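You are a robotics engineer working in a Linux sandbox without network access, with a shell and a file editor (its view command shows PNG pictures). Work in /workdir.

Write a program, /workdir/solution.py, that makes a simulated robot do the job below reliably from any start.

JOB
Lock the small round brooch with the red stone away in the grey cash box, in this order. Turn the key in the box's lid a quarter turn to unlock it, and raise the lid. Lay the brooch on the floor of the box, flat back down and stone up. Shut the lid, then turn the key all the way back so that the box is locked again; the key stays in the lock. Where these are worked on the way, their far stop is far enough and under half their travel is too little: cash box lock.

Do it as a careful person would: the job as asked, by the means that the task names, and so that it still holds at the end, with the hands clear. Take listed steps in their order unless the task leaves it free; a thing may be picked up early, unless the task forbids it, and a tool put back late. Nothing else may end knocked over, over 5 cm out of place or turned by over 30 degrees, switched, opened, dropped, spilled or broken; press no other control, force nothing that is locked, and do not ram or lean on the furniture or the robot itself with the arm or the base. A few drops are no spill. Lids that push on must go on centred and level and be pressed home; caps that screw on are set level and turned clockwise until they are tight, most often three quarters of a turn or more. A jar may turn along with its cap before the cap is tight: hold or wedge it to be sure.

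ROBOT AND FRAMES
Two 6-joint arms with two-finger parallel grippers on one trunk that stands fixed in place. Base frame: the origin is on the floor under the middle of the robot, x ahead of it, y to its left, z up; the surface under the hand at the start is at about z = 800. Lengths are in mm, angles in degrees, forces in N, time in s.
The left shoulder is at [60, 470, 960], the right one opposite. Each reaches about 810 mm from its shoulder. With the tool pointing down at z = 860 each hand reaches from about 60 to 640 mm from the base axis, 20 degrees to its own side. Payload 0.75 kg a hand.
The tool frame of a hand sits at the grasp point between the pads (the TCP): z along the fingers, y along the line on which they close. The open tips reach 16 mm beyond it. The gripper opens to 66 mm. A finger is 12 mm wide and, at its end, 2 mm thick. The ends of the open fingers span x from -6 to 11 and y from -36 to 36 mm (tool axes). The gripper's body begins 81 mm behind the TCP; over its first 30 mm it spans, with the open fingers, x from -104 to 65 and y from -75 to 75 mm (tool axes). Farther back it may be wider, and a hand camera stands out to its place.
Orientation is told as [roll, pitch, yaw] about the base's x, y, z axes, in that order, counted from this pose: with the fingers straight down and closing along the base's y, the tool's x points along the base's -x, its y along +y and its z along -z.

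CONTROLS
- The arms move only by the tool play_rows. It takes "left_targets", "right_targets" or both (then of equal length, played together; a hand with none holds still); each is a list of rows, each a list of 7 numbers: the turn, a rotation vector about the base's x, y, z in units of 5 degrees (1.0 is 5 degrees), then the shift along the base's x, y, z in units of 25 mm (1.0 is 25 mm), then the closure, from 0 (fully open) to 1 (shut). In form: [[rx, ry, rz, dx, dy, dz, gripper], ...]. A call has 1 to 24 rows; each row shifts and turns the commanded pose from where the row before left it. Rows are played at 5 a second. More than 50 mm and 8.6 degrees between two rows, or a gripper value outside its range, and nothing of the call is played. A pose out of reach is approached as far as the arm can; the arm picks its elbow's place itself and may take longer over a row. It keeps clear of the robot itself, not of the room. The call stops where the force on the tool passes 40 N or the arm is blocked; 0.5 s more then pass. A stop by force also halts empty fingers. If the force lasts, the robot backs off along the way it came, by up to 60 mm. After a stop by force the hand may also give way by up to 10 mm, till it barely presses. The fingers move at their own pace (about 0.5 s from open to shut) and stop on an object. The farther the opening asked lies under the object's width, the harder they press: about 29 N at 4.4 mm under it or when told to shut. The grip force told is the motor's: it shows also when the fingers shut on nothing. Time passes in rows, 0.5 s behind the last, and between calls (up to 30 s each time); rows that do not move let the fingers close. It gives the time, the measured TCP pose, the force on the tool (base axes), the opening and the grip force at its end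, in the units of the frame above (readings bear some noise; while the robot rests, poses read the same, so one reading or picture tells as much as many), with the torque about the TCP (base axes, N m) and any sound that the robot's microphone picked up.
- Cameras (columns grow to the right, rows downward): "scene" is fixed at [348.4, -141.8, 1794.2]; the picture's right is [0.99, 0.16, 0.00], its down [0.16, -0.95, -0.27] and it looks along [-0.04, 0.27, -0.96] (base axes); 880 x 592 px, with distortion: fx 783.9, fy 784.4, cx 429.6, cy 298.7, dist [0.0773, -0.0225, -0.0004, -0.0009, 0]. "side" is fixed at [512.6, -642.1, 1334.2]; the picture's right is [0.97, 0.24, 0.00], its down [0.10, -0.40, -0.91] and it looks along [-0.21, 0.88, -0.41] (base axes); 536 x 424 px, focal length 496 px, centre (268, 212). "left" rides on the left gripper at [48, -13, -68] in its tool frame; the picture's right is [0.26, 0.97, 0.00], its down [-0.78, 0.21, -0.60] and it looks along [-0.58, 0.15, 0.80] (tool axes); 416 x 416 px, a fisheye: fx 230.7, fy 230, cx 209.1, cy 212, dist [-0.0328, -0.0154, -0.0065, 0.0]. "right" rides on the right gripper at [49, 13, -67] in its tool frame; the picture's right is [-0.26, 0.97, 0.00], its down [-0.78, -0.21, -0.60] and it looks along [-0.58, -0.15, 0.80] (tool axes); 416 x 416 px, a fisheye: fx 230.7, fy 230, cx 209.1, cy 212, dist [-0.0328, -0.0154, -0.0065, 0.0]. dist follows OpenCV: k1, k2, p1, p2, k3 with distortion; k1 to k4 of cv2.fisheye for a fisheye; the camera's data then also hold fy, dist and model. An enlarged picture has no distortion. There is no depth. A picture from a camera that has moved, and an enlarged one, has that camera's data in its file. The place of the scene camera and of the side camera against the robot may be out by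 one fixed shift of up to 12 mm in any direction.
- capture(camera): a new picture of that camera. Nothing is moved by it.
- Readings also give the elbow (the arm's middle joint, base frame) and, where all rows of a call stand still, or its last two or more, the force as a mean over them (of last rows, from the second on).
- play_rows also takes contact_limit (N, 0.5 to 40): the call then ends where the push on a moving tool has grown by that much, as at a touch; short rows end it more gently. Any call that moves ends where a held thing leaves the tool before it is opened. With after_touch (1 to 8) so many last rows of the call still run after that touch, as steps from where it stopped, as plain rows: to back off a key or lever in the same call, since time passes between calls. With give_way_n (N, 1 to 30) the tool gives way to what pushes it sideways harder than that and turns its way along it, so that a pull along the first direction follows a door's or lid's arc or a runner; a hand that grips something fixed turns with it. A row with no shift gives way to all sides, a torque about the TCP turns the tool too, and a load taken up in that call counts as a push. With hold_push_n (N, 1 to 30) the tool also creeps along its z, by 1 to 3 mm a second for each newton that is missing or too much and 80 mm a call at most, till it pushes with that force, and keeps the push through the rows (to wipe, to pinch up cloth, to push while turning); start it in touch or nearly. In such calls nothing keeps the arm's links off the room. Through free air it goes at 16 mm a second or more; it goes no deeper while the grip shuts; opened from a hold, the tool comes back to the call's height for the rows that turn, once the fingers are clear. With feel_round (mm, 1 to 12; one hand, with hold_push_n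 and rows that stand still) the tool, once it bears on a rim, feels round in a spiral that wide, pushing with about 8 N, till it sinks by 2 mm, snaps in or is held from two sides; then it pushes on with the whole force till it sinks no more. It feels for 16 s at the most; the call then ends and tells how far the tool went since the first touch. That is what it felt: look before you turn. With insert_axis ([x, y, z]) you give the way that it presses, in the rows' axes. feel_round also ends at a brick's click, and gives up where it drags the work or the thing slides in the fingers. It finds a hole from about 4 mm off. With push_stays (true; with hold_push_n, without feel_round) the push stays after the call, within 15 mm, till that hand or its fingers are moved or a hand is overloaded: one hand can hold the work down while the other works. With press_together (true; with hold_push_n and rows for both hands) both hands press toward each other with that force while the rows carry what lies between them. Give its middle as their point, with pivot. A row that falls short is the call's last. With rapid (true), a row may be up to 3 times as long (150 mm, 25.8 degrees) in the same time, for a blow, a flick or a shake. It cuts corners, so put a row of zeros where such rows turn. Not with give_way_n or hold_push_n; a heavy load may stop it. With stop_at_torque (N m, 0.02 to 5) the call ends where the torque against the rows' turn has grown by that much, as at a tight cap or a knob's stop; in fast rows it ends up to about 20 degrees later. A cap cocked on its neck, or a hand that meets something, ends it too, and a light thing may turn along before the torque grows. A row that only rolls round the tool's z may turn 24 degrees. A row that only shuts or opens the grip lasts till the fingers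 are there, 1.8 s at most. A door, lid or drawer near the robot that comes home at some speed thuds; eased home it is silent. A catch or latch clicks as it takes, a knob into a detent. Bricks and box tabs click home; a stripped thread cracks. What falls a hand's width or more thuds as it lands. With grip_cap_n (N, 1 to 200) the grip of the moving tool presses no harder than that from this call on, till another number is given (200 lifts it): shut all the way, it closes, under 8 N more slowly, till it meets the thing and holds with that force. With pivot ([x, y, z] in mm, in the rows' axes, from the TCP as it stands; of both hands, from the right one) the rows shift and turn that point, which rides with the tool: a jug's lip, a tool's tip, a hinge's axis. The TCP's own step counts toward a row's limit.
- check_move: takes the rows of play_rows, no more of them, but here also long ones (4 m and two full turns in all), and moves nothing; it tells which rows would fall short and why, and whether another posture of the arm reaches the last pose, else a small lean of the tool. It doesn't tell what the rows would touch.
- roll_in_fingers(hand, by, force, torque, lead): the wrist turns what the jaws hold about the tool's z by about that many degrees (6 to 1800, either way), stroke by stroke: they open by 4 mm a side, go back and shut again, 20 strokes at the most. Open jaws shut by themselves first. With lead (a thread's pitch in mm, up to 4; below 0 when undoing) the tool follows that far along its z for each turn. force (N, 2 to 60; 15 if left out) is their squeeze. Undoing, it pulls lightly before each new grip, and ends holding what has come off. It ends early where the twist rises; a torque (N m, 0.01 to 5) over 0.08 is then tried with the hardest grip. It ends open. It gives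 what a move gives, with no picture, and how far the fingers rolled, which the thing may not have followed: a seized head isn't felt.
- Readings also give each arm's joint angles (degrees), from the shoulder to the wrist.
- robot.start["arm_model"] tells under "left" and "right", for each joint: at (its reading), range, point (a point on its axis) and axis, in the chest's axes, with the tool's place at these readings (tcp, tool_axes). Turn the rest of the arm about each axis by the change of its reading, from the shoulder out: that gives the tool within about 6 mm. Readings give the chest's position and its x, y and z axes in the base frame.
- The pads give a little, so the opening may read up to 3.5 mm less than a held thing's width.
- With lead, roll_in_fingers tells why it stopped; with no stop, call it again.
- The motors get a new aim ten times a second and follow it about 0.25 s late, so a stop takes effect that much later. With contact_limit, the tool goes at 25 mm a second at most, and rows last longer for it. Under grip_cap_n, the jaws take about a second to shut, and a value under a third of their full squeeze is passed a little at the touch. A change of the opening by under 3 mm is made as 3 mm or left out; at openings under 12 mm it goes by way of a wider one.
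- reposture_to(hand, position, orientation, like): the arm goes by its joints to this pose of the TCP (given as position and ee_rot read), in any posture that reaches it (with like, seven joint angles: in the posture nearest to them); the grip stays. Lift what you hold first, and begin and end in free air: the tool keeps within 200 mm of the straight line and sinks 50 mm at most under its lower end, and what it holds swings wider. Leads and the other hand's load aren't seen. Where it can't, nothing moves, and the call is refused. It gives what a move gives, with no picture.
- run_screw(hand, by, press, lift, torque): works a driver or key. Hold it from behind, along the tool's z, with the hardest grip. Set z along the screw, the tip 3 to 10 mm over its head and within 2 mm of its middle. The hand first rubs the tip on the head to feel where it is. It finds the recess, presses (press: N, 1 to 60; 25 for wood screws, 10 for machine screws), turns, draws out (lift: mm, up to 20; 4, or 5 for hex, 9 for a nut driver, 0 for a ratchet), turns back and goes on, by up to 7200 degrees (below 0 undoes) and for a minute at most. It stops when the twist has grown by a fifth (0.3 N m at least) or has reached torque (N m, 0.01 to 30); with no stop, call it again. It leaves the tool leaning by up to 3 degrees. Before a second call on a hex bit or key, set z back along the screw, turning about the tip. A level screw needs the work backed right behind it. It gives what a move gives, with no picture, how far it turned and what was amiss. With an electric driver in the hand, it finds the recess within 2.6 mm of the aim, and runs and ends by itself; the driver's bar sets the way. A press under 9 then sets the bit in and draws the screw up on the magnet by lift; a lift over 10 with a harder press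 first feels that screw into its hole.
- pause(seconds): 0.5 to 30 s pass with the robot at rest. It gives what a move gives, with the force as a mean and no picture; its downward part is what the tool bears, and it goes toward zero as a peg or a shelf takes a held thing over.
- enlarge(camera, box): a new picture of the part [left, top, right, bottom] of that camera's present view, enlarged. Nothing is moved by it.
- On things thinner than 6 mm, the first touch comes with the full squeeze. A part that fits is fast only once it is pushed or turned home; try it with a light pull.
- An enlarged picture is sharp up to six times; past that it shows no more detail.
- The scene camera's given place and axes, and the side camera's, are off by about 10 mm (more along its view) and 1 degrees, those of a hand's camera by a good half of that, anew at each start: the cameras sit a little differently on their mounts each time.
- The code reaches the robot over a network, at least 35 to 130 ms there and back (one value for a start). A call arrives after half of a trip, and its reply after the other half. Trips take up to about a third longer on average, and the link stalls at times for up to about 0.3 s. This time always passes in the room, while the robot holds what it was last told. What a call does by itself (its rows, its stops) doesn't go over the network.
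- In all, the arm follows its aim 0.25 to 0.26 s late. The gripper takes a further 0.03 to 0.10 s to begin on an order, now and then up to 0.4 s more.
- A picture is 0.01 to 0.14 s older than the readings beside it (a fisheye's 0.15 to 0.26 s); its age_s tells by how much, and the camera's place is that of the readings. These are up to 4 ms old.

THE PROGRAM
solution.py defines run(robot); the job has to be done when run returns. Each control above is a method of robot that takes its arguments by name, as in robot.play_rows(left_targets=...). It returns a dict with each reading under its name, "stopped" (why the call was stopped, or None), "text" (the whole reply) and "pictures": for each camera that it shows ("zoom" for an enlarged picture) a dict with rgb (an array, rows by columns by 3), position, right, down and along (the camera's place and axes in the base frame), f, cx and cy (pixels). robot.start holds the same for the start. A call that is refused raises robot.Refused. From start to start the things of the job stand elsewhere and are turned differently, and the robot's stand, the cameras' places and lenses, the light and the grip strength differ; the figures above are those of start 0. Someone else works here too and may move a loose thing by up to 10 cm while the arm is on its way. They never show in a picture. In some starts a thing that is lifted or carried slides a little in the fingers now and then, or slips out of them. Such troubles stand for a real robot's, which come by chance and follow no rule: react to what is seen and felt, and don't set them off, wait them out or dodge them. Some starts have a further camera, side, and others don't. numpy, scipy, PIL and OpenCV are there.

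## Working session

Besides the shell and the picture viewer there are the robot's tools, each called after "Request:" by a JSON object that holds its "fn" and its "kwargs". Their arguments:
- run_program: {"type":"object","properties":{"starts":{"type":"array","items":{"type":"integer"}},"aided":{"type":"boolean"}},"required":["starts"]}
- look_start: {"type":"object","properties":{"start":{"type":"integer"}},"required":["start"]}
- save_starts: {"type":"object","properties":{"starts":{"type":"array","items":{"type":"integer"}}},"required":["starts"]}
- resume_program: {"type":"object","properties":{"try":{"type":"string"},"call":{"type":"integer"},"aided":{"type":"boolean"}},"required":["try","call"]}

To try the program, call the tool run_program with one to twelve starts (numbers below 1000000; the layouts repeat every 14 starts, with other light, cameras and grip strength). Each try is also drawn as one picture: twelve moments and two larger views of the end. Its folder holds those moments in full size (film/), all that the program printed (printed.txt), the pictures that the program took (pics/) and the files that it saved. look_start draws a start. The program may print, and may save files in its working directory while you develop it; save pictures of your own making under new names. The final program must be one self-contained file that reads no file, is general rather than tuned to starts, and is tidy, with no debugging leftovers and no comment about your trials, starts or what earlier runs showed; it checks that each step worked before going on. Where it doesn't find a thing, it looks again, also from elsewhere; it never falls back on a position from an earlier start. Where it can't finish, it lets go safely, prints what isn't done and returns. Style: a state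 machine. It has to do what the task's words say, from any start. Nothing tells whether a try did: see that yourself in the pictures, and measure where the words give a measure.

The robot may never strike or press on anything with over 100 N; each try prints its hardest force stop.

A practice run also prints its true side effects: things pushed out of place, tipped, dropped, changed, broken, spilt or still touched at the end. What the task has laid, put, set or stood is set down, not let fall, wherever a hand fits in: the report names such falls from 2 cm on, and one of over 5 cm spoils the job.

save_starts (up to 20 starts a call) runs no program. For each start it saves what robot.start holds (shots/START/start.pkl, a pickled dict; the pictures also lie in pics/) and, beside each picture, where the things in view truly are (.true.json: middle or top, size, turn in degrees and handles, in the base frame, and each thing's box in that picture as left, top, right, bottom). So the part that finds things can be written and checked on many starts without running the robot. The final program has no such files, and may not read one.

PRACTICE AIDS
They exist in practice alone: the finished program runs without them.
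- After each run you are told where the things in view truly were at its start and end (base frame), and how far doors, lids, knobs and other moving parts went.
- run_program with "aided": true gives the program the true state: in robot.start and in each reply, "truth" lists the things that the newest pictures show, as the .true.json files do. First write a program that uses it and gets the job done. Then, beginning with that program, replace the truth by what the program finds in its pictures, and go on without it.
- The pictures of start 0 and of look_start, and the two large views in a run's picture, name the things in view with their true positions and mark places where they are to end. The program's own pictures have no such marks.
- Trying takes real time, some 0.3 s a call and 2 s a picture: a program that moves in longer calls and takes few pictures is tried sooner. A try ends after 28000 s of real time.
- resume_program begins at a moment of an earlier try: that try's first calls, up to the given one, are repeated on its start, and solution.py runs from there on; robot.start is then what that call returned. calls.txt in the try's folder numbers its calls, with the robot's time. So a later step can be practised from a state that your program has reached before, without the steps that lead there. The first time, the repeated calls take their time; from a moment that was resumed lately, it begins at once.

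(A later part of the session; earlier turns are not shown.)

Request:
{"fn": "run_program", "kwargs": {"starts": [98,99,100,101,102,103,104,105,106,107,108,109]}}

```text
start 98: the program ran to its end; ended at 170 s after 105 calls; force stops 0; side effects: none; picture: runs/040_start98/film.png
truly, at the start (base frame, mm): cash box lock middle [445.0, 53.0, 877.0], turned to -0.0 degrees (shut 0.0, open 90.0); cash box lid middle [498.0, 53.0, 878.0], turned to -0.0 degrees (shut 0.0, open 100.0); brooch middle [339.0, 138.0, 806.0], turned 132.0 degrees; cash box key middle [445.0, 53.0, 901.0], turned 90.0 degrees; moisture meter switch middle [400.0, 326.0, 833.0], slid to 0.0 (shut 0.0, open 22.0); moisture meter middle [419.0, 285.0, 812.0], turned -70.0 degrees; cash box middle [500.0, 53.0, 830.0], turned -90.0 degrees; stuffed envelope middle [400.0, -217.0, 812.0], turned -90.0 degrees; stuffed envelope middle [400.0, -217.0, 804.0], turned -90.0 degrees
truly, at the end (base frame, mm): cash box lock middle [446.0, 53.0, 877.0], turned to -0.0 degrees (shut 0.0, open 90.0); cash box lid middle [499.0, 53.0, 878.0], turned to -0.0 degrees (shut 0.0, open 100.0); brooch middle [502.0, 74.0, 810.0], turned 86.0 degrees; moisture meter switch middle [400.0, 326.0, 833.0], slid to 0.0 (shut 0.0, open 22.0); moisture meter middle [419.0, 285.0, 812.0], turned -70.0 degrees; stuffed envelope middle [400.0, -217.0, 812.0], turned -90.0 degrees; stuffed envelope middle [400.0, -217.0, 804.0], turned -90.0 degrees; stored box middle [680.0, 433.0, 950.0], turned 90.0 degrees; cash box key middle [446.0, 53.0, 901.0], turned 90.0 degrees; stored box middle [680.0, 433.0, 850.0], turned -90.0 degrees
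truly, parts that move: cash box lock turns from 0 (shut) to 90 (open) degrees: -0 at the start, -0 to 90 on the way, -0 at the end; cash box lid turns from 0 (shut) to 100 (open) degrees: -0 at the start, -0 to 100 on the way, -0 at the end; moisture meter switch slides from 0 (shut) to 22 (open) mm: 0 at the start, 0 to 0 on the way, 0 at the end
The brooch is locked away in the cash box.

start 99: the program ran to its end; ended at 184 s after 108 calls; force stops 0; side effects: none; picture: runs/040_start99/film.png
truly, at the start (base frame, mm): cash box lock middle [495.0, -124.0, 877.0], turned to -0.0 degrees (shut 0.0, open 90.0); cash box lid middle [548.0, -124.0, 878.0], turned to -0.0 degrees (shut 0.0, open 100.0); brooch middle [413.0, -96.0, 806.0], turned 53.0 degrees; cash box key middle [495.0, -124.0, 901.0], turned 90.0 degrees; moisture meter switch middle [450.0, 149.0, 833.0], slid to 0.0 (shut 0.0, open 22.0); stuffed envelope middle [450.0, -394.0, 812.0], turned -90.0 degrees; moisture meter middle [469.0, 108.0, 812.0], turned -70.0 degrees; stuffed envelope middle [450.0, -394.0, 804.0], turned -90.0 degrees; cash box middle [550.0, -124.0, 830.0], turned -90.0 degrees
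truly, at the end (base frame, mm): cash box lock middle [496.0, -124.0, 877.0], turned to -0.0 degrees (shut 0.0, open 90.0); cash box lid middle [549.0, -124.0, 878.0], turned to -0.0 degrees (shut 0.0, open 100.0); brooch middle [551.0, -145.0, 810.0], turned 94.0 degrees; stuffed envelope middle [450.0, -394.0, 812.0], turned -90.0 degrees; stuffed envelope middle [450.0, -394.0, 804.0], turned -90.0 degrees; cash box key middle [496.0, -124.0, 901.0], turned 90.0 degrees; moisture meter switch middle [450.0, 149.0, 833.0], slid to 0.0 (shut 0.0, open 22.0); moisture meter middle [469.0, 108.0, 812.0], turned -70.0 degrees; cash box middle [551.0, -124.0, 830.0], turned -90.0 degrees; stored box middle [730.0, 256.0, 950.0], turned 90.0 degrees
truly, parts that move: cash box lock turns from 0 (shut) to 90 (open) degrees: -0 at the start, -0 to 90 on the way, -0 at the end; cash box lid turns from 0 (shut) to 100 (open) degrees: -0 at the start, -0 to 100 on the way, -0 at the end; moisture meter switch slides from 0 (shut) to 22 (open) mm: 0 at the start, 0 to 0 on the way, 0 at the end
The brooch is locked away in the cash box.

start 100: the program ran to its end; ended at 186 s after 111 calls; force stops 0; side effects: none; picture: runs/040_start100/film.png
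truly, at the start (base frame, mm): cash box lock middle [495.0, 72.0, 877.0], turned to -0.0 degrees (shut 0.0, open 90.0); cash box lid middle [548.0, 72.0, 878.0], turned to -0.0 degrees (shut 0.0, open 100.0); brooch middle [388.0, 10.0, 806.0], turned -134.0 degrees; cash box key middle [495.0, 72.0, 901.0], turned 90.0 degrees; stuffed envelope middle [450.0, -198.0, 812.0], turned -90.0 degrees; stuffed envelope middle [450.0, -198.0, 804.0], turned -90.0 degrees; moisture meter switch middle [450.0, 345.0, 833.0], slid to 0.0 (shut 0.0, open 22.0); moisture meter middle [469.0, 304.0, 812.0], turned -70.0 degrees; cash box middle [550.0, 72.0, 830.0], turned -90.0 degrees
truly, at the end (base frame, mm): cash box lock middle [496.0, 72.0, 877.0], turned to -0.0 degrees (shut 0.0, open 90.0); cash box lid middle [549.0, 72.0, 878.0], turned to -0.0 degrees (shut 0.0, open 100.0); brooch middle [550.0, 94.0, 810.0], turned -176.0 degrees; moisture meter switch middle [450.0, 345.0, 833.0], slid to 0.0 (shut 0.0, open 22.0); moisture meter middle [469.0, 304.0, 812.0], turned -70.0 degrees; stuffed envelope middle [450.0, -198.0, 812.0], turned -90.0 degrees; stuffed envelope middle [450.0, -198.0, 804.0], turned -90.0 degrees; cash box key middle [496.0, 72.0, 901.0], turned 90.0 degrees; stored box middle [730.0, 452.0, 950.0], turned 90.0 degrees; stored box middle [730.0, 452.0, 850.0], turned -90.0 degrees
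truly, parts that move: cash box lock turns from 0 (shut) to 90 (open) degrees: -0 at the start, -0 to 90 on the way, -0 at the end; cash box lid turns from 0 (shut) to 100 (open) degrees: -0 at the start, -0 to 100 on the way, -0 at the end; moisture meter switch slides from 0 (shut) to 22 (open) mm: 0 at the start, 0 to 0 on the way, 0 at the end
The brooch is locked away in the cash box.

start 101: the program ran to its end; ended at 184 s after 106 calls; force stops 0; side effects: none; picture: runs/040_start101/film.png
truly, at the start (base frame, mm): cash box lock middle [445.0, -38.0, 877.0], turned to -0.0 degrees (shut 0.0, open 90.0); cash box lid middle [498.0, -38.0, 878.0], turned to -0.0 degrees (shut 0.0, open 100.0); brooch middle [300.0, -54.0, 806.0], turned 72.0 degrees; cash box key middle [445.0, -38.0, 901.0], turned 90.0 degrees; moisture meter switch middle [400.0, 235.0, 833.0], slid to 0.0 (shut 0.0, open 22.0); stuffed envelope middle [400.0, -308.0, 812.0], turned -90.0 degrees; moisture meter middle [419.0, 194.0, 812.0], turned -70.0 degrees; stuffed envelope middle [400.0, -308.0, 804.0], turned -90.0 degrees; cash box middle [500.0, -38.0, 830.0], turned -90.0 degrees
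truly, at the end (base frame, mm): cash box lock middle [444.0, -37.0, 877.0], turned to -0.0 degrees (shut 0.0, open 90.0); cash box lid middle [497.0, -37.0, 878.0], turned to -0.0 degrees (shut 0.0, open 100.0); brooch middle [502.0, -58.0, 810.0], turned 130.0 degrees; stuffed envelope middle [400.0, -308.0, 812.0], turned -90.0 degrees; stuffed envelope middle [400.0, -308.0, 804.0], turned -90.0 degrees; moisture meter switch middle [400.0, 235.0, 833.0], slid to 0.0 (shut 0.0, open 22.0); moisture meter middle [419.0, 194.0, 812.0], turned -70.0 degrees; stored box middle [680.0, 342.0, 950.0], turned 90.0 degrees; stored box middle [680.0, 342.0, 850.0], turned -90.0 degrees; cash box key middle [444.0, -37.0, 901.0], turned 90.0 degrees; duster middle [697.0, -398.0, 801.0], its own corners [[792.0, -485.0, 801.0], [785.0, -308.0, 801.0], [608.0, -313.0, 801.0], [614.0, -490.0, 801.0]], 100% lying open
truly, parts that move: cash box lock turns from 0 (shut) to 90 (open) degrees: -0 at the start, -0 to 90 on the way, -0 at the end; cash box lid turns from 0 (shut) to 100 (open) degrees: -0 at the start, -0 to 100 on the way, -0 at the end; moisture meter switch slides from 0 (shut) to 22 (open) mm: 0 at the start, 0 to 0 on the way, 0 at the end
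The brooch is locked away in the cash box.

start 102: the program ran to its end; ended at 173 s after 104 calls; force stops 0; side effects: none; picture: runs/040_start102/film.png
truly, at the start (base frame, mm): cash box lock middle [445.0, -140.0, 877.0], turned to 0.0 degrees (shut 0.0, open 90.0); cash box lid middle [498.0, -140.0, 878.0], turned to -0.0 degrees (shut 0.0, open 100.0); brooch middle [337.0, -248.0, 806.0], turned -143.0 degrees; cash box key middle [445.0, -140.0, 901.0], turned 90.0 degrees; stuffed envelope middle [400.0, -410.0, 812.0], turned -90.0 degrees; stuffed envelope middle [400.0, -410.0, 804.0], turned -90.0 degrees; cash box middle [500.0, -140.0, 830.0], turned -90.0 degrees
truly, at the end (base frame, mm): cash box lock middle [446.0, -140.0, 877.0], turned to -0.0 degrees (shut 0.0, open 90.0); cash box lid middle [499.0, -140.0, 878.0], turned to -0.0 degrees (shut 0.0, open 100.0); brooch middle [498.0, -164.0, 810.0], turned -101.0 degrees; stuffed envelope middle [400.0, -410.0, 812.0], turned -90.0 degrees; stuffed envelope middle [400.0, -410.0, 804.0], turned -90.0 degrees; cash box key middle [446.0, -140.0, 901.0], turned 90.0 degrees; moisture meter switch middle [400.0, 133.0, 833.0], slid to 0.0 (shut 0.0, open 22.0); stored box middle [680.0, 240.0, 950.0], turned 90.0 degrees; cash box middle [501.0, -140.0, 830.0], turned -90.0 degrees; moisture meter middle [419.0, 92.0, 812.0], turned -70.0 degrees; stored box middle [680.0, 240.0, 850.0], turned -90.0 degrees; duster middle [697.0, -448.0, 801.0], its own corners [[792.0, -535.0, 801.0], [785.0, -358.0, 801.0], [608.0, -363.0, 801.0], [614.0, -540.0, 801.0]], 100% lying open
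truly, parts that move: cash box lock turns from 0 (shut) to 90 (open) degrees: 0 at the start, 0 to 90 on the way, -0 at the end; cash box lid turns from 0 (shut) to 100 (open) degrees: -0 at the start, -0 to 100 on the way, -0 at the end; moisture meter switch slides from 0 (shut) to 22 (open) mm: 0 at the start, 0 to 0 on the way, 0 at the end
The brooch is locked away in the cash box.

start 103: the program ran to its end; ended at 170 s after 106 calls; force stops 0; side effects: none; picture: runs/040_start103/film.png
truly, at the start (base frame, mm): cash box lock middle [445.0, -67.0, 877.0], turned to -0.0 degrees (shut 0.0, open 90.0); cash box lid middle [498.0, -67.0, 878.0], turned to -0.0 degrees (shut 0.0, open 100.0); brooch middle [330.0, -143.0, 806.0], turned 155.0 degrees; cash box key middle [445.0, -67.0, 901.0], turned 90.0 degrees; stored box middle [680.0, 313.0, 950.0], turned 90.0 degrees; stuffed envelope middle [400.0, -337.0, 812.0], turned -90.0 degrees; stuffed envelope middle [400.0, -337.0, 804.0], turned -90.0 degrees; cash box middle [500.0, -67.0, 830.0], turned -90.0 degrees; moisture meter switch middle [400.0, 206.0, 833.0], slid to 0.0 (shut 0.0, open 22.0); stored box middle [680.0, 313.0, 850.0], turned -90.0 degrees; moisture meter middle [419.0, 165.0, 812.0], turned -70.0 degrees
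truly, at the end (base frame, mm): cash box lock middle [445.0, -67.0, 877.0], turned to -0.0 degrees (shut 0.0, open 90.0); cash box lid middle [499.0, -67.0, 878.0], turned to -0.0 degrees (shut 0.0, open 100.0); brooch middle [500.0, -90.0, 810.0], turned -159.0 degrees; stuffed envelope middle [400.0, -337.0, 812.0], turned -90.0 degrees; stuffed envelope middle [400.0, -337.0, 804.0], turned -90.0 degrees; moisture meter switch middle [400.0, 206.0, 833.0], slid to 0.0 (shut 0.0, open 22.0); moisture meter middle [419.0, 165.0, 812.0], turned -70.0 degrees; stored box middle [680.0, 313.0, 950.0], turned 90.0 degrees; cash box key middle [445.0, -67.0, 901.0], turned 90.0 degrees; stored box middle [680.0, 313.0, 850.0], turned -90.0 degrees; cash box middle [500.0, -67.0, 830.0], turned -90.0 degrees
truly, parts that move: cash box lock turns from 0 (shut) to 90 (open) degrees: -0 at the start, -0 to 90 on the way, -0 at the end; cash box lid turns from 0 (shut) to 100 (open) degrees: -0 at the start, -0 to 100 on the way, -0 at the end; moisture meter switch slides from 0 (shut) to 22 (open) mm: 0 at the start, 0 to 0 on the way, 0 at the end
The brooch is locked away in the cash box.

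start 104: the program ran to its end; ended at 168 s after 104 calls; force stops 0; side effects: none; picture: runs/040_start104/film.png
truly, at the start (base frame, mm): cash box lock middle [445.0, 105.0, 877.0], turned to -0.0 degrees (shut 0.0, open 90.0); cash box lid middle [498.0, 105.0, 878.0], turned to -0.0 degrees (shut 0.0, open 100.0); brooch middle [362.0, 140.0, 806.0], turned -38.0 degrees; cash box key middle [445.0, 105.0, 901.0], turned 90.0 degrees; moisture meter switch middle [400.0, 378.0, 833.0], slid to 0.0 (shut 0.0, open 22.0); moisture meter middle [419.0, 337.0, 812.0], turned -70.0 degrees; cash box middle [500.0, 105.0, 830.0], turned -90.0 degrees
truly, at the end (base frame, mm): cash box lock middle [446.0, 105.0, 877.0], turned to -0.0 degrees (shut 0.0, open 90.0); cash box lid middle [499.0, 105.0, 878.0], turned to -0.0 degrees (shut 0.0, open 100.0); brooch middle [500.0, 128.0, 810.0], turned -81.0 degrees; moisture meter switch middle [400.0, 378.0, 833.0], slid to 0.0 (shut 0.0, open 22.0); moisture meter middle [419.0, 337.0, 812.0], turned -70.0 degrees; cash box key middle [446.0, 105.0, 901.0], turned 90.0 degrees; stuffed envelope middle [400.0, -165.0, 812.0], turned -90.0 degrees; stuffed envelope middle [400.0, -165.0, 804.0], turned -90.0 degrees; stored box middle [680.0, 485.0, 950.0], turned 90.0 degrees; stored box middle [680.0, 485.0, 850.0], turned -90.0 degrees; cash box middle [501.0, 105.0, 830.0], turned -90.0 degrees
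truly, parts that move: cash box lock turns from 0 (shut) to 90 (open) degrees: -0 at the start, -0 to 90 on the way, -0 at the end; cash box lid turns from 0 (shut) to 100 (open) degrees: -0 at the start, -0 to 100 on the way, -0 at the end; moisture meter switch slides from 0 (shut) to 22 (open) mm: 0 at the start, 0 to 0 on the way, 0 at the end
The brooch is locked away in the cash box.

start 105: the program ran to its end; ended at 185 s after 110 calls; force stops 0; side effects: none; picture: runs/040_start105/film.png
truly, at the start (base frame, mm): cash box lock middle [445.0, -150.0, 877.0], turned to -0.0 degrees (shut 0.0, open 90.0); cash box lid middle [498.0, -150.0, 878.0], turned to -0.0 degrees (shut 0.0, open 100.0); brooch middle [329.0, -102.0, 806.0], turned 168.0 degrees; cash box key middle [445.0, -150.0, 901.0], turned 90.0 degrees; stuffed envelope middle [400.0, -420.0, 812.0], turned -90.0 degrees; stuffed envelope middle [400.0, -420.0, 804.0], turned -90.0 degrees; cash box middle [500.0, -150.0, 830.0], turned -90.0 degrees; stored box middle [680.0, 230.0, 950.0], turned 90.0 degrees
truly, at the end (base frame, mm): cash box lock middle [445.0, -150.0, 877.0], turned to -0.0 degrees (shut 0.0, open 90.0); cash box lid middle [498.0, -150.0, 878.0], turned to -0.0 degrees (shut 0.0, open 100.0); brooch middle [502.0, -171.0, 810.0], turned -150.0 degrees; stuffed envelope middle [400.0, -420.0, 812.0], turned -90.0 degrees; stuffed envelope middle [400.0, -420.0, 804.0], turned -90.0 degrees; cash box key middle [445.0, -150.0, 901.0], turned 90.0 degrees; moisture meter switch middle [400.0, 123.0, 833.0], slid to 0.0 (shut 0.0, open 22.0); cash box middle [500.0, -150.0, 830.0], turned -90.0 degrees; stored box middle [680.0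, 230.0, 950.0], turned 90.0 degrees; moisture meter middle [419.0, 82.0, 812.0], turned -70.0 degrees; stored box middle [680.0, 230.0, 850.0], turned -90.0 degrees; duster middle [697.0, -448.0, 801.0], its own corners [[792.0, -535.0, 801.0], [785.0, -358.0, 801.0], [608.0, -363.0, 801.0], [614.0, -540.0, 801.0]], 100% lying open
truly, parts that move: cash box lock turns from 0 (shut) to 90 (open) degrees: -0 at the start, -0 to 90 on the way, -0 at the end; cash box lid turns from 0 (shut) to 100 (open) degrees: -0 at the start, -0 to 100 on the way, -0 at the end; moisture meter switch slides from 0 (shut) to 22 (open) mm: 0 at the start, 0 to 0 on the way, 0 at the end
The brooch is locked away in the cash box.

start 106: the program ran to its end; ended at 174 s after 103 calls; force stops 0; side effects: none; picture: runs/040_start106/film.png
truly, at the start (base frame, mm): cash box lock middle [445.0, -152.0, 877.0], turned to 0.0 degrees (shut 0.0, open 90.0); cash box lid middle [498.0, -152.0, 878.0], turned to -0.0 degrees (shut 0.0, open 100.0); brooch middle [347.0, -123.0, 806.0], turned 29.0 degrees; cash box key middle [445.0, -152.0, 901.0], turned 90.0 degrees; stuffed envelope middle [400.0, -422.0, 812.0], turned -90.0 degrees; stuffed envelope middle [400.0, -422.0, 804.0], turned -90.0 degrees; cash box middle [500.0, -152.0, 830.0], turned -90.0 degrees
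truly, at the end (base frame, mm): cash box lock middle [446.0, -152.0, 877.0], turned to -0.0 degrees (shut 0.0, open 90.0); cash box lid middle [499.0, -152.0, 878.0], turned to -0.0 degrees (shut 0.0, open 100.0); brooch middle [498.0, -177.0, 810.0], turned 73.0 degrees; stuffed envelope middle [400.0, -422.0, 812.0], turned -90.0 degrees; stuffed envelope middle [400.0, -422.0, 804.0], turned -90.0 degrees; cash box key middle [446.0, -152.0, 901.0], turned 90.0 degrees; moisture meter switch middle [400.0, 121.0, 833.0], slid to 0.0 (shut 0.0, open 22.0); cash box middle [501.0, -152.0, 830.0], turned -90.0 degrees; stored box middle [680.0, 228.0, 950.0], turned 90.0 degrees; moisture meter middle [419.0, 80.0, 812.0], turned -70.0 degrees; stored box middle [680.0, 228.0, 850.0], turned -90.0 degrees; duster middle [697.0, -398.0, 801.0], its own corners [[792.0, -485.0, 801.0], [785.0, -308.0, 801.0], [608.0, -313.0, 801.0], [615.0, -490.0, 801.0]], 100% lying open
truly, parts that move: cash box lock turns from 0 (shut) to 90 (open) degrees: 0 at the start, 0 to 90 on the way, -0 at the end; cash box lid turns from 0 (shut) to 100 (open) degrees: -0 at the start, -0 to 100 on the way, -0 at the end; moisture meter switch slides from 0 (shut) to 22 (open) mm: 0 at the start, 0 to 0 on the way, 0 at the end
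The brooch is locked away in the cash box.

start 107: the program ran to its end; ended at 170 s after 101 calls; force stops 0; side effects: none; picture: runs/040_start107/film.png
truly, at the start (base frame, mm): cash box lock middle [445.0, -115.0, 877.0], turned to 0.0 degrees (shut 0.0, open 90.0); cash box lid middle [498.0, -115.0, 878.0], turned to -0.0 degrees (shut 0.0, open 100.0); brooch middle [359.0, -101.0, 806.0], turned 93.0 degrees; cash box key middle [445.0, -115.0, 901.0], turned 90.0 degrees; cash box middle [500.0, -115.0, 830.0], turned -90.0 degrees; stuffed envelope middle [400.0, -385.0, 812.0], turned -90.0 degrees; stuffed envelope middle [400.0, -385.0, 804.0], turned -90.0 degrees
truly, at the end (base frame, mm): cash box lock middle [445.0, -115.0, 877.0], turned to -0.0 degrees (shut 0.0, open 90.0); cash box lid middle [499.0, -115.0, 878.0], turned to -0.0 degrees (shut 0.0, open 100.0); brooch middle [498.0, -138.0, 810.0], turned 135.0 degrees; stuffed envelope middle [400.0, -385.0, 812.0], turned -90.0 degrees; stuffed envelope middle [400.0, -385.0, 804.0], turned -90.0 degrees; cash box key middle [445.0, -115.0, 901.0], turned 90.0 degrees; moisture meter switch middle [400.0, 158.0, 833.0], slid to 0.0 (shut 0.0, open 22.0); stored box middle [680.0, 265.0, 950.0], turned 90.0 degrees; moisture meter middle [419.0, 117.0, 812.0], turned -70.0 degrees; cash box middle [500.0, -115.0, 830.0], turned -90.0 degrees; stored box middle [680.0, 265.0, 850.0], turned -90.0 degrees; duster middle [697.0, -398.0, 801.0], its own corners [[792.0, -485.0, 801.0], [785.0, -308.0, 801.0], [608.0, -313.0, 801.0], [615.0, -490.0, 801.0]], 100% lying open
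truly, parts that move: cash box lock turns from 0 (shut) to 90 (open) degrees: 0 at the start, 0 to 90 on the way, -0 at the end; cash box lid turns from 0 (shut) to 100 (open) degrees: -0 at the start, -0 to 100 on the way, -0 at the end; moisture meter switch slides from 0 (shut) to 22 (open) mm: 0 at the start, 0 to 0 on the way, 0 at the end
The brooch is locked away in the cash box.

start 108: the program ran to its end; ended at 179 s after 108 calls; force stops 0; side effects: none; picture: runs/040_start108/film.png
truly, at the start (base frame, mm): cash box lock middle [491.0, 20.0, 877.0], turned to 0.0 degrees (shut 0.0, open 90.0); cash box lid middle [544.0, 20.0, 878.0], turned to -0.0 degrees (shut 0.0, open 100.0); brooch middle [331.0, -62.0, 806.0], turned 84.0 degrees; cash box key middle [491.0, 20.0, 901.0], turned 90.0 degrees; stuffed envelope middle [446.0, -250.0, 812.0], turned -90.0 degrees; moisture meter switch middle [446.0, 293.0, 833.0], slid to 0.0 (shut 0.0, open 22.0); stuffed envelope middle [446.0, -250.0, 804.0], turned -90.0 degrees; moisture meter middle [465.0, 252.0, 812.0], turned -70.0 degrees; cash box middle [546.0, 20.0, 830.0], turned -90.0 degrees
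truly, at the end (base frame, mm): cash box lock middle [491.0, 21.0, 877.0], turned to -0.0 degrees (shut 0.0, open 90.0); cash box lid middle [544.0, 21.0, 878.0], turned to -0.0 degrees (shut 0.0, open 100.0); brooch middle [543.0, 45.0, 810.0], turned 47.0 degrees; moisture meter switch middle [446.0, 293.0, 833.0], slid to 0.0 (shut 0.0, open 22.0); moisture meter middle [465.0, 252.0, 812.0], turned -70.0 degrees; stuffed envelope middle [446.0, -250.0, 812.0], turned -90.0 degrees; stuffed envelope middle [446.0, -250.0, 804.0], turned -90.0 degrees; stored box middle [726.0, 400.0, 950.0], turned 90.0 degrees; cash box key middle [491.0, 21.0, 901.0], turned 90.0 degrees; stored box middle [726.0, 400.0, 850.0], turned -90.0 degrees; duster middle [697.0, -398.0, 801.0], its own corners [[792.0, -485.0, 801.0], [785.0, -308.0, 801.0], [608.0, -313.0, 801.0], [615.0, -490.0, 801.0]], 100% lying open
truly, parts that move: cash box lock turns from 0 (shut) to 90 (open) degrees: 0 at the start, 0 to 90 on the way, -0 at the end; cash box lid turns from 0 (shut) to 100 (open) degrees: -0 at the start, -0 to 100 on the way, -0 at the end; moisture meter switch slides from 0 (shut) to 22 (open) mm: 0 at the start, 0 to 0 on the way, 0 at the end
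The brooch is locked away in the cash box.

start 109: the program ran to its end; ended at 192 s after 117 calls; force stops 0; side effects: none; picture: runs/040_start109/film.png
truly, at the start (base frame, mm): cash box lock middle [477.0, -30.0, 877.0], turned to 0.0 degrees (shut 0.0, open 90.0); cash box lid middle [530.0, -30.0, 878.0], turned to -0.0 degrees (shut 0.0, open 100.0); brooch middle [322.0, -35.0, 806.0], turned -95.0 degrees; cash box key middle [477.0, -30.0, 901.0], turned 90.0 degrees; moisture meter switch middle [432.0, 243.0, 833.0], slid to 0.0 (shut 0.0, open 22.0); moisture meter middle [451.0, 202.0, 812.0], turned -70.0 degrees; stuffed envelope middle [432.0, -300.0, 812.0], turned -90.0 degrees; stuffed envelope middle [432.0, -300.0, 804.0], turned -90.0 degrees; cash box middle [532.0, -30.0, 830.0], turned -90.0 degrees
truly, at the end (base frame, mm): cash box lock middle [478.0, -30.0, 877.0], turned to -0.0 degrees (shut 0.0, open 90.0); cash box lid middle [531.0, -30.0, 878.0], turned to -0.0 degrees (shut 0.0, open 100.0); brooch middle [533.0, -54.0, 810.0], turned -52.0 degrees; stuffed envelope middle [432.0, -300.0, 812.0], turned -90.0 degrees; stuffed envelope middle [432.0, -300.0, 804.0], turned -90.0 degrees; moisture meter switch middle [432.0, 243.0, 833.0], slid to 0.0 (shut 0.0, open 22.0); moisture meter middle [451.0, 202.0, 812.0], turned -70.0 degrees; stored box middle [712.0, 350.0, 950.0], turned 90.0 degrees; cash box key middle [478.0, -30.0, 901.0], turned 90.0 degrees; stored box middle [712.0, 350.0, 850.0], turned -90.0 degrees; duster middle [697.0, -448.0, 801.0], its own corners [[792.0, -535.0, 801.0], [785.0, -358.0, 801.0], [608.0, -363.0, 801.0], [614.0, -540.0, 801.0]], 100% lying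 open
truly, parts that move: cash box lock turns from 0 (shut) to 90 (open) degrees: 0 at the start, 0 to 90 on the way, -0 at the end; cash box lid turns from 0 (shut) to 100 (open) degrees: -0 at the start, -0 to 100 on the way, -0 at the end; moisture meter switch slides from 0 (shut) to 22 (open) mm: 0 at the start, 0 to 0 on the way, 0 at the end
The brooch is locked away in the cash box.
```

```bash
cd /workdir && ls runs/040_start98/pics runs/040_start98/film | head -70 | tr '\n' ' '; cat > dev/inbox.py <<'E'
import sys,glob,cv2,numpy as np
tiles=[]
for d in sorted(glob.glob('runs/%s_start*'%sys.argv[1]),key=lambda d:int(d.split('start')[1])):
    ps=sorted(p for p in glob.glob(d+'/pics/*.png') if 'left' in p or 'right' in p)
    im=cv2.resize(cv2.imread(ps[-8]),(312,312))
    cv2.putText(im,d.split('start')[1],(3,18),0,.6,(0,255,255),2); tiles.append(im)
while len(tiles)%4: tiles.append(tiles[0]*0)
cv2.imwrite('dev/inbox_%s.png'%sys.argv[1],np.vstack([np.hstack(tiles[i:i+4]) for i in range(0,len(tiles),4)]))
E
python3 dev/inbox.py 040
```

```text
runs/040_start98/film: 00_0s.png 01_9s.png 02_26s.png 03_39s.png 04_51s.png 05_69s.png 06_82s.png 07_101s.png 08_116s.png 09_133s.png 10_158s.png 11_170s.png  runs/040_start98/pics: 000_left.json 000_left.png 000_right.json 000_right.png 000_scene.json 000_scene.png 000_side.json 000_side.png 003_scene.json 003_scene.png 006_left.json 006_left.png 008_left.json 008_left.png 010_left.json 010_left.png 029_left.json 029_left.png 031_left.json 031_left.png 034_left.json 034_left.png 041_left.json 041_left.png 043_left.json 043_left.png 050_left.json 050_left.png 056_left.json 056_left.png 060_left.json 060_left.png 069_left.json 069_left.png 083_left.json 083_left.png 086_left.json 086_left.png 092_left.json 092_left.png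 095_left.json 095_left.png 100_left.json 100_left.png 104_left.json 104_left.png 106_left.json 106_left.png 126_left.json 126_left.png 
```

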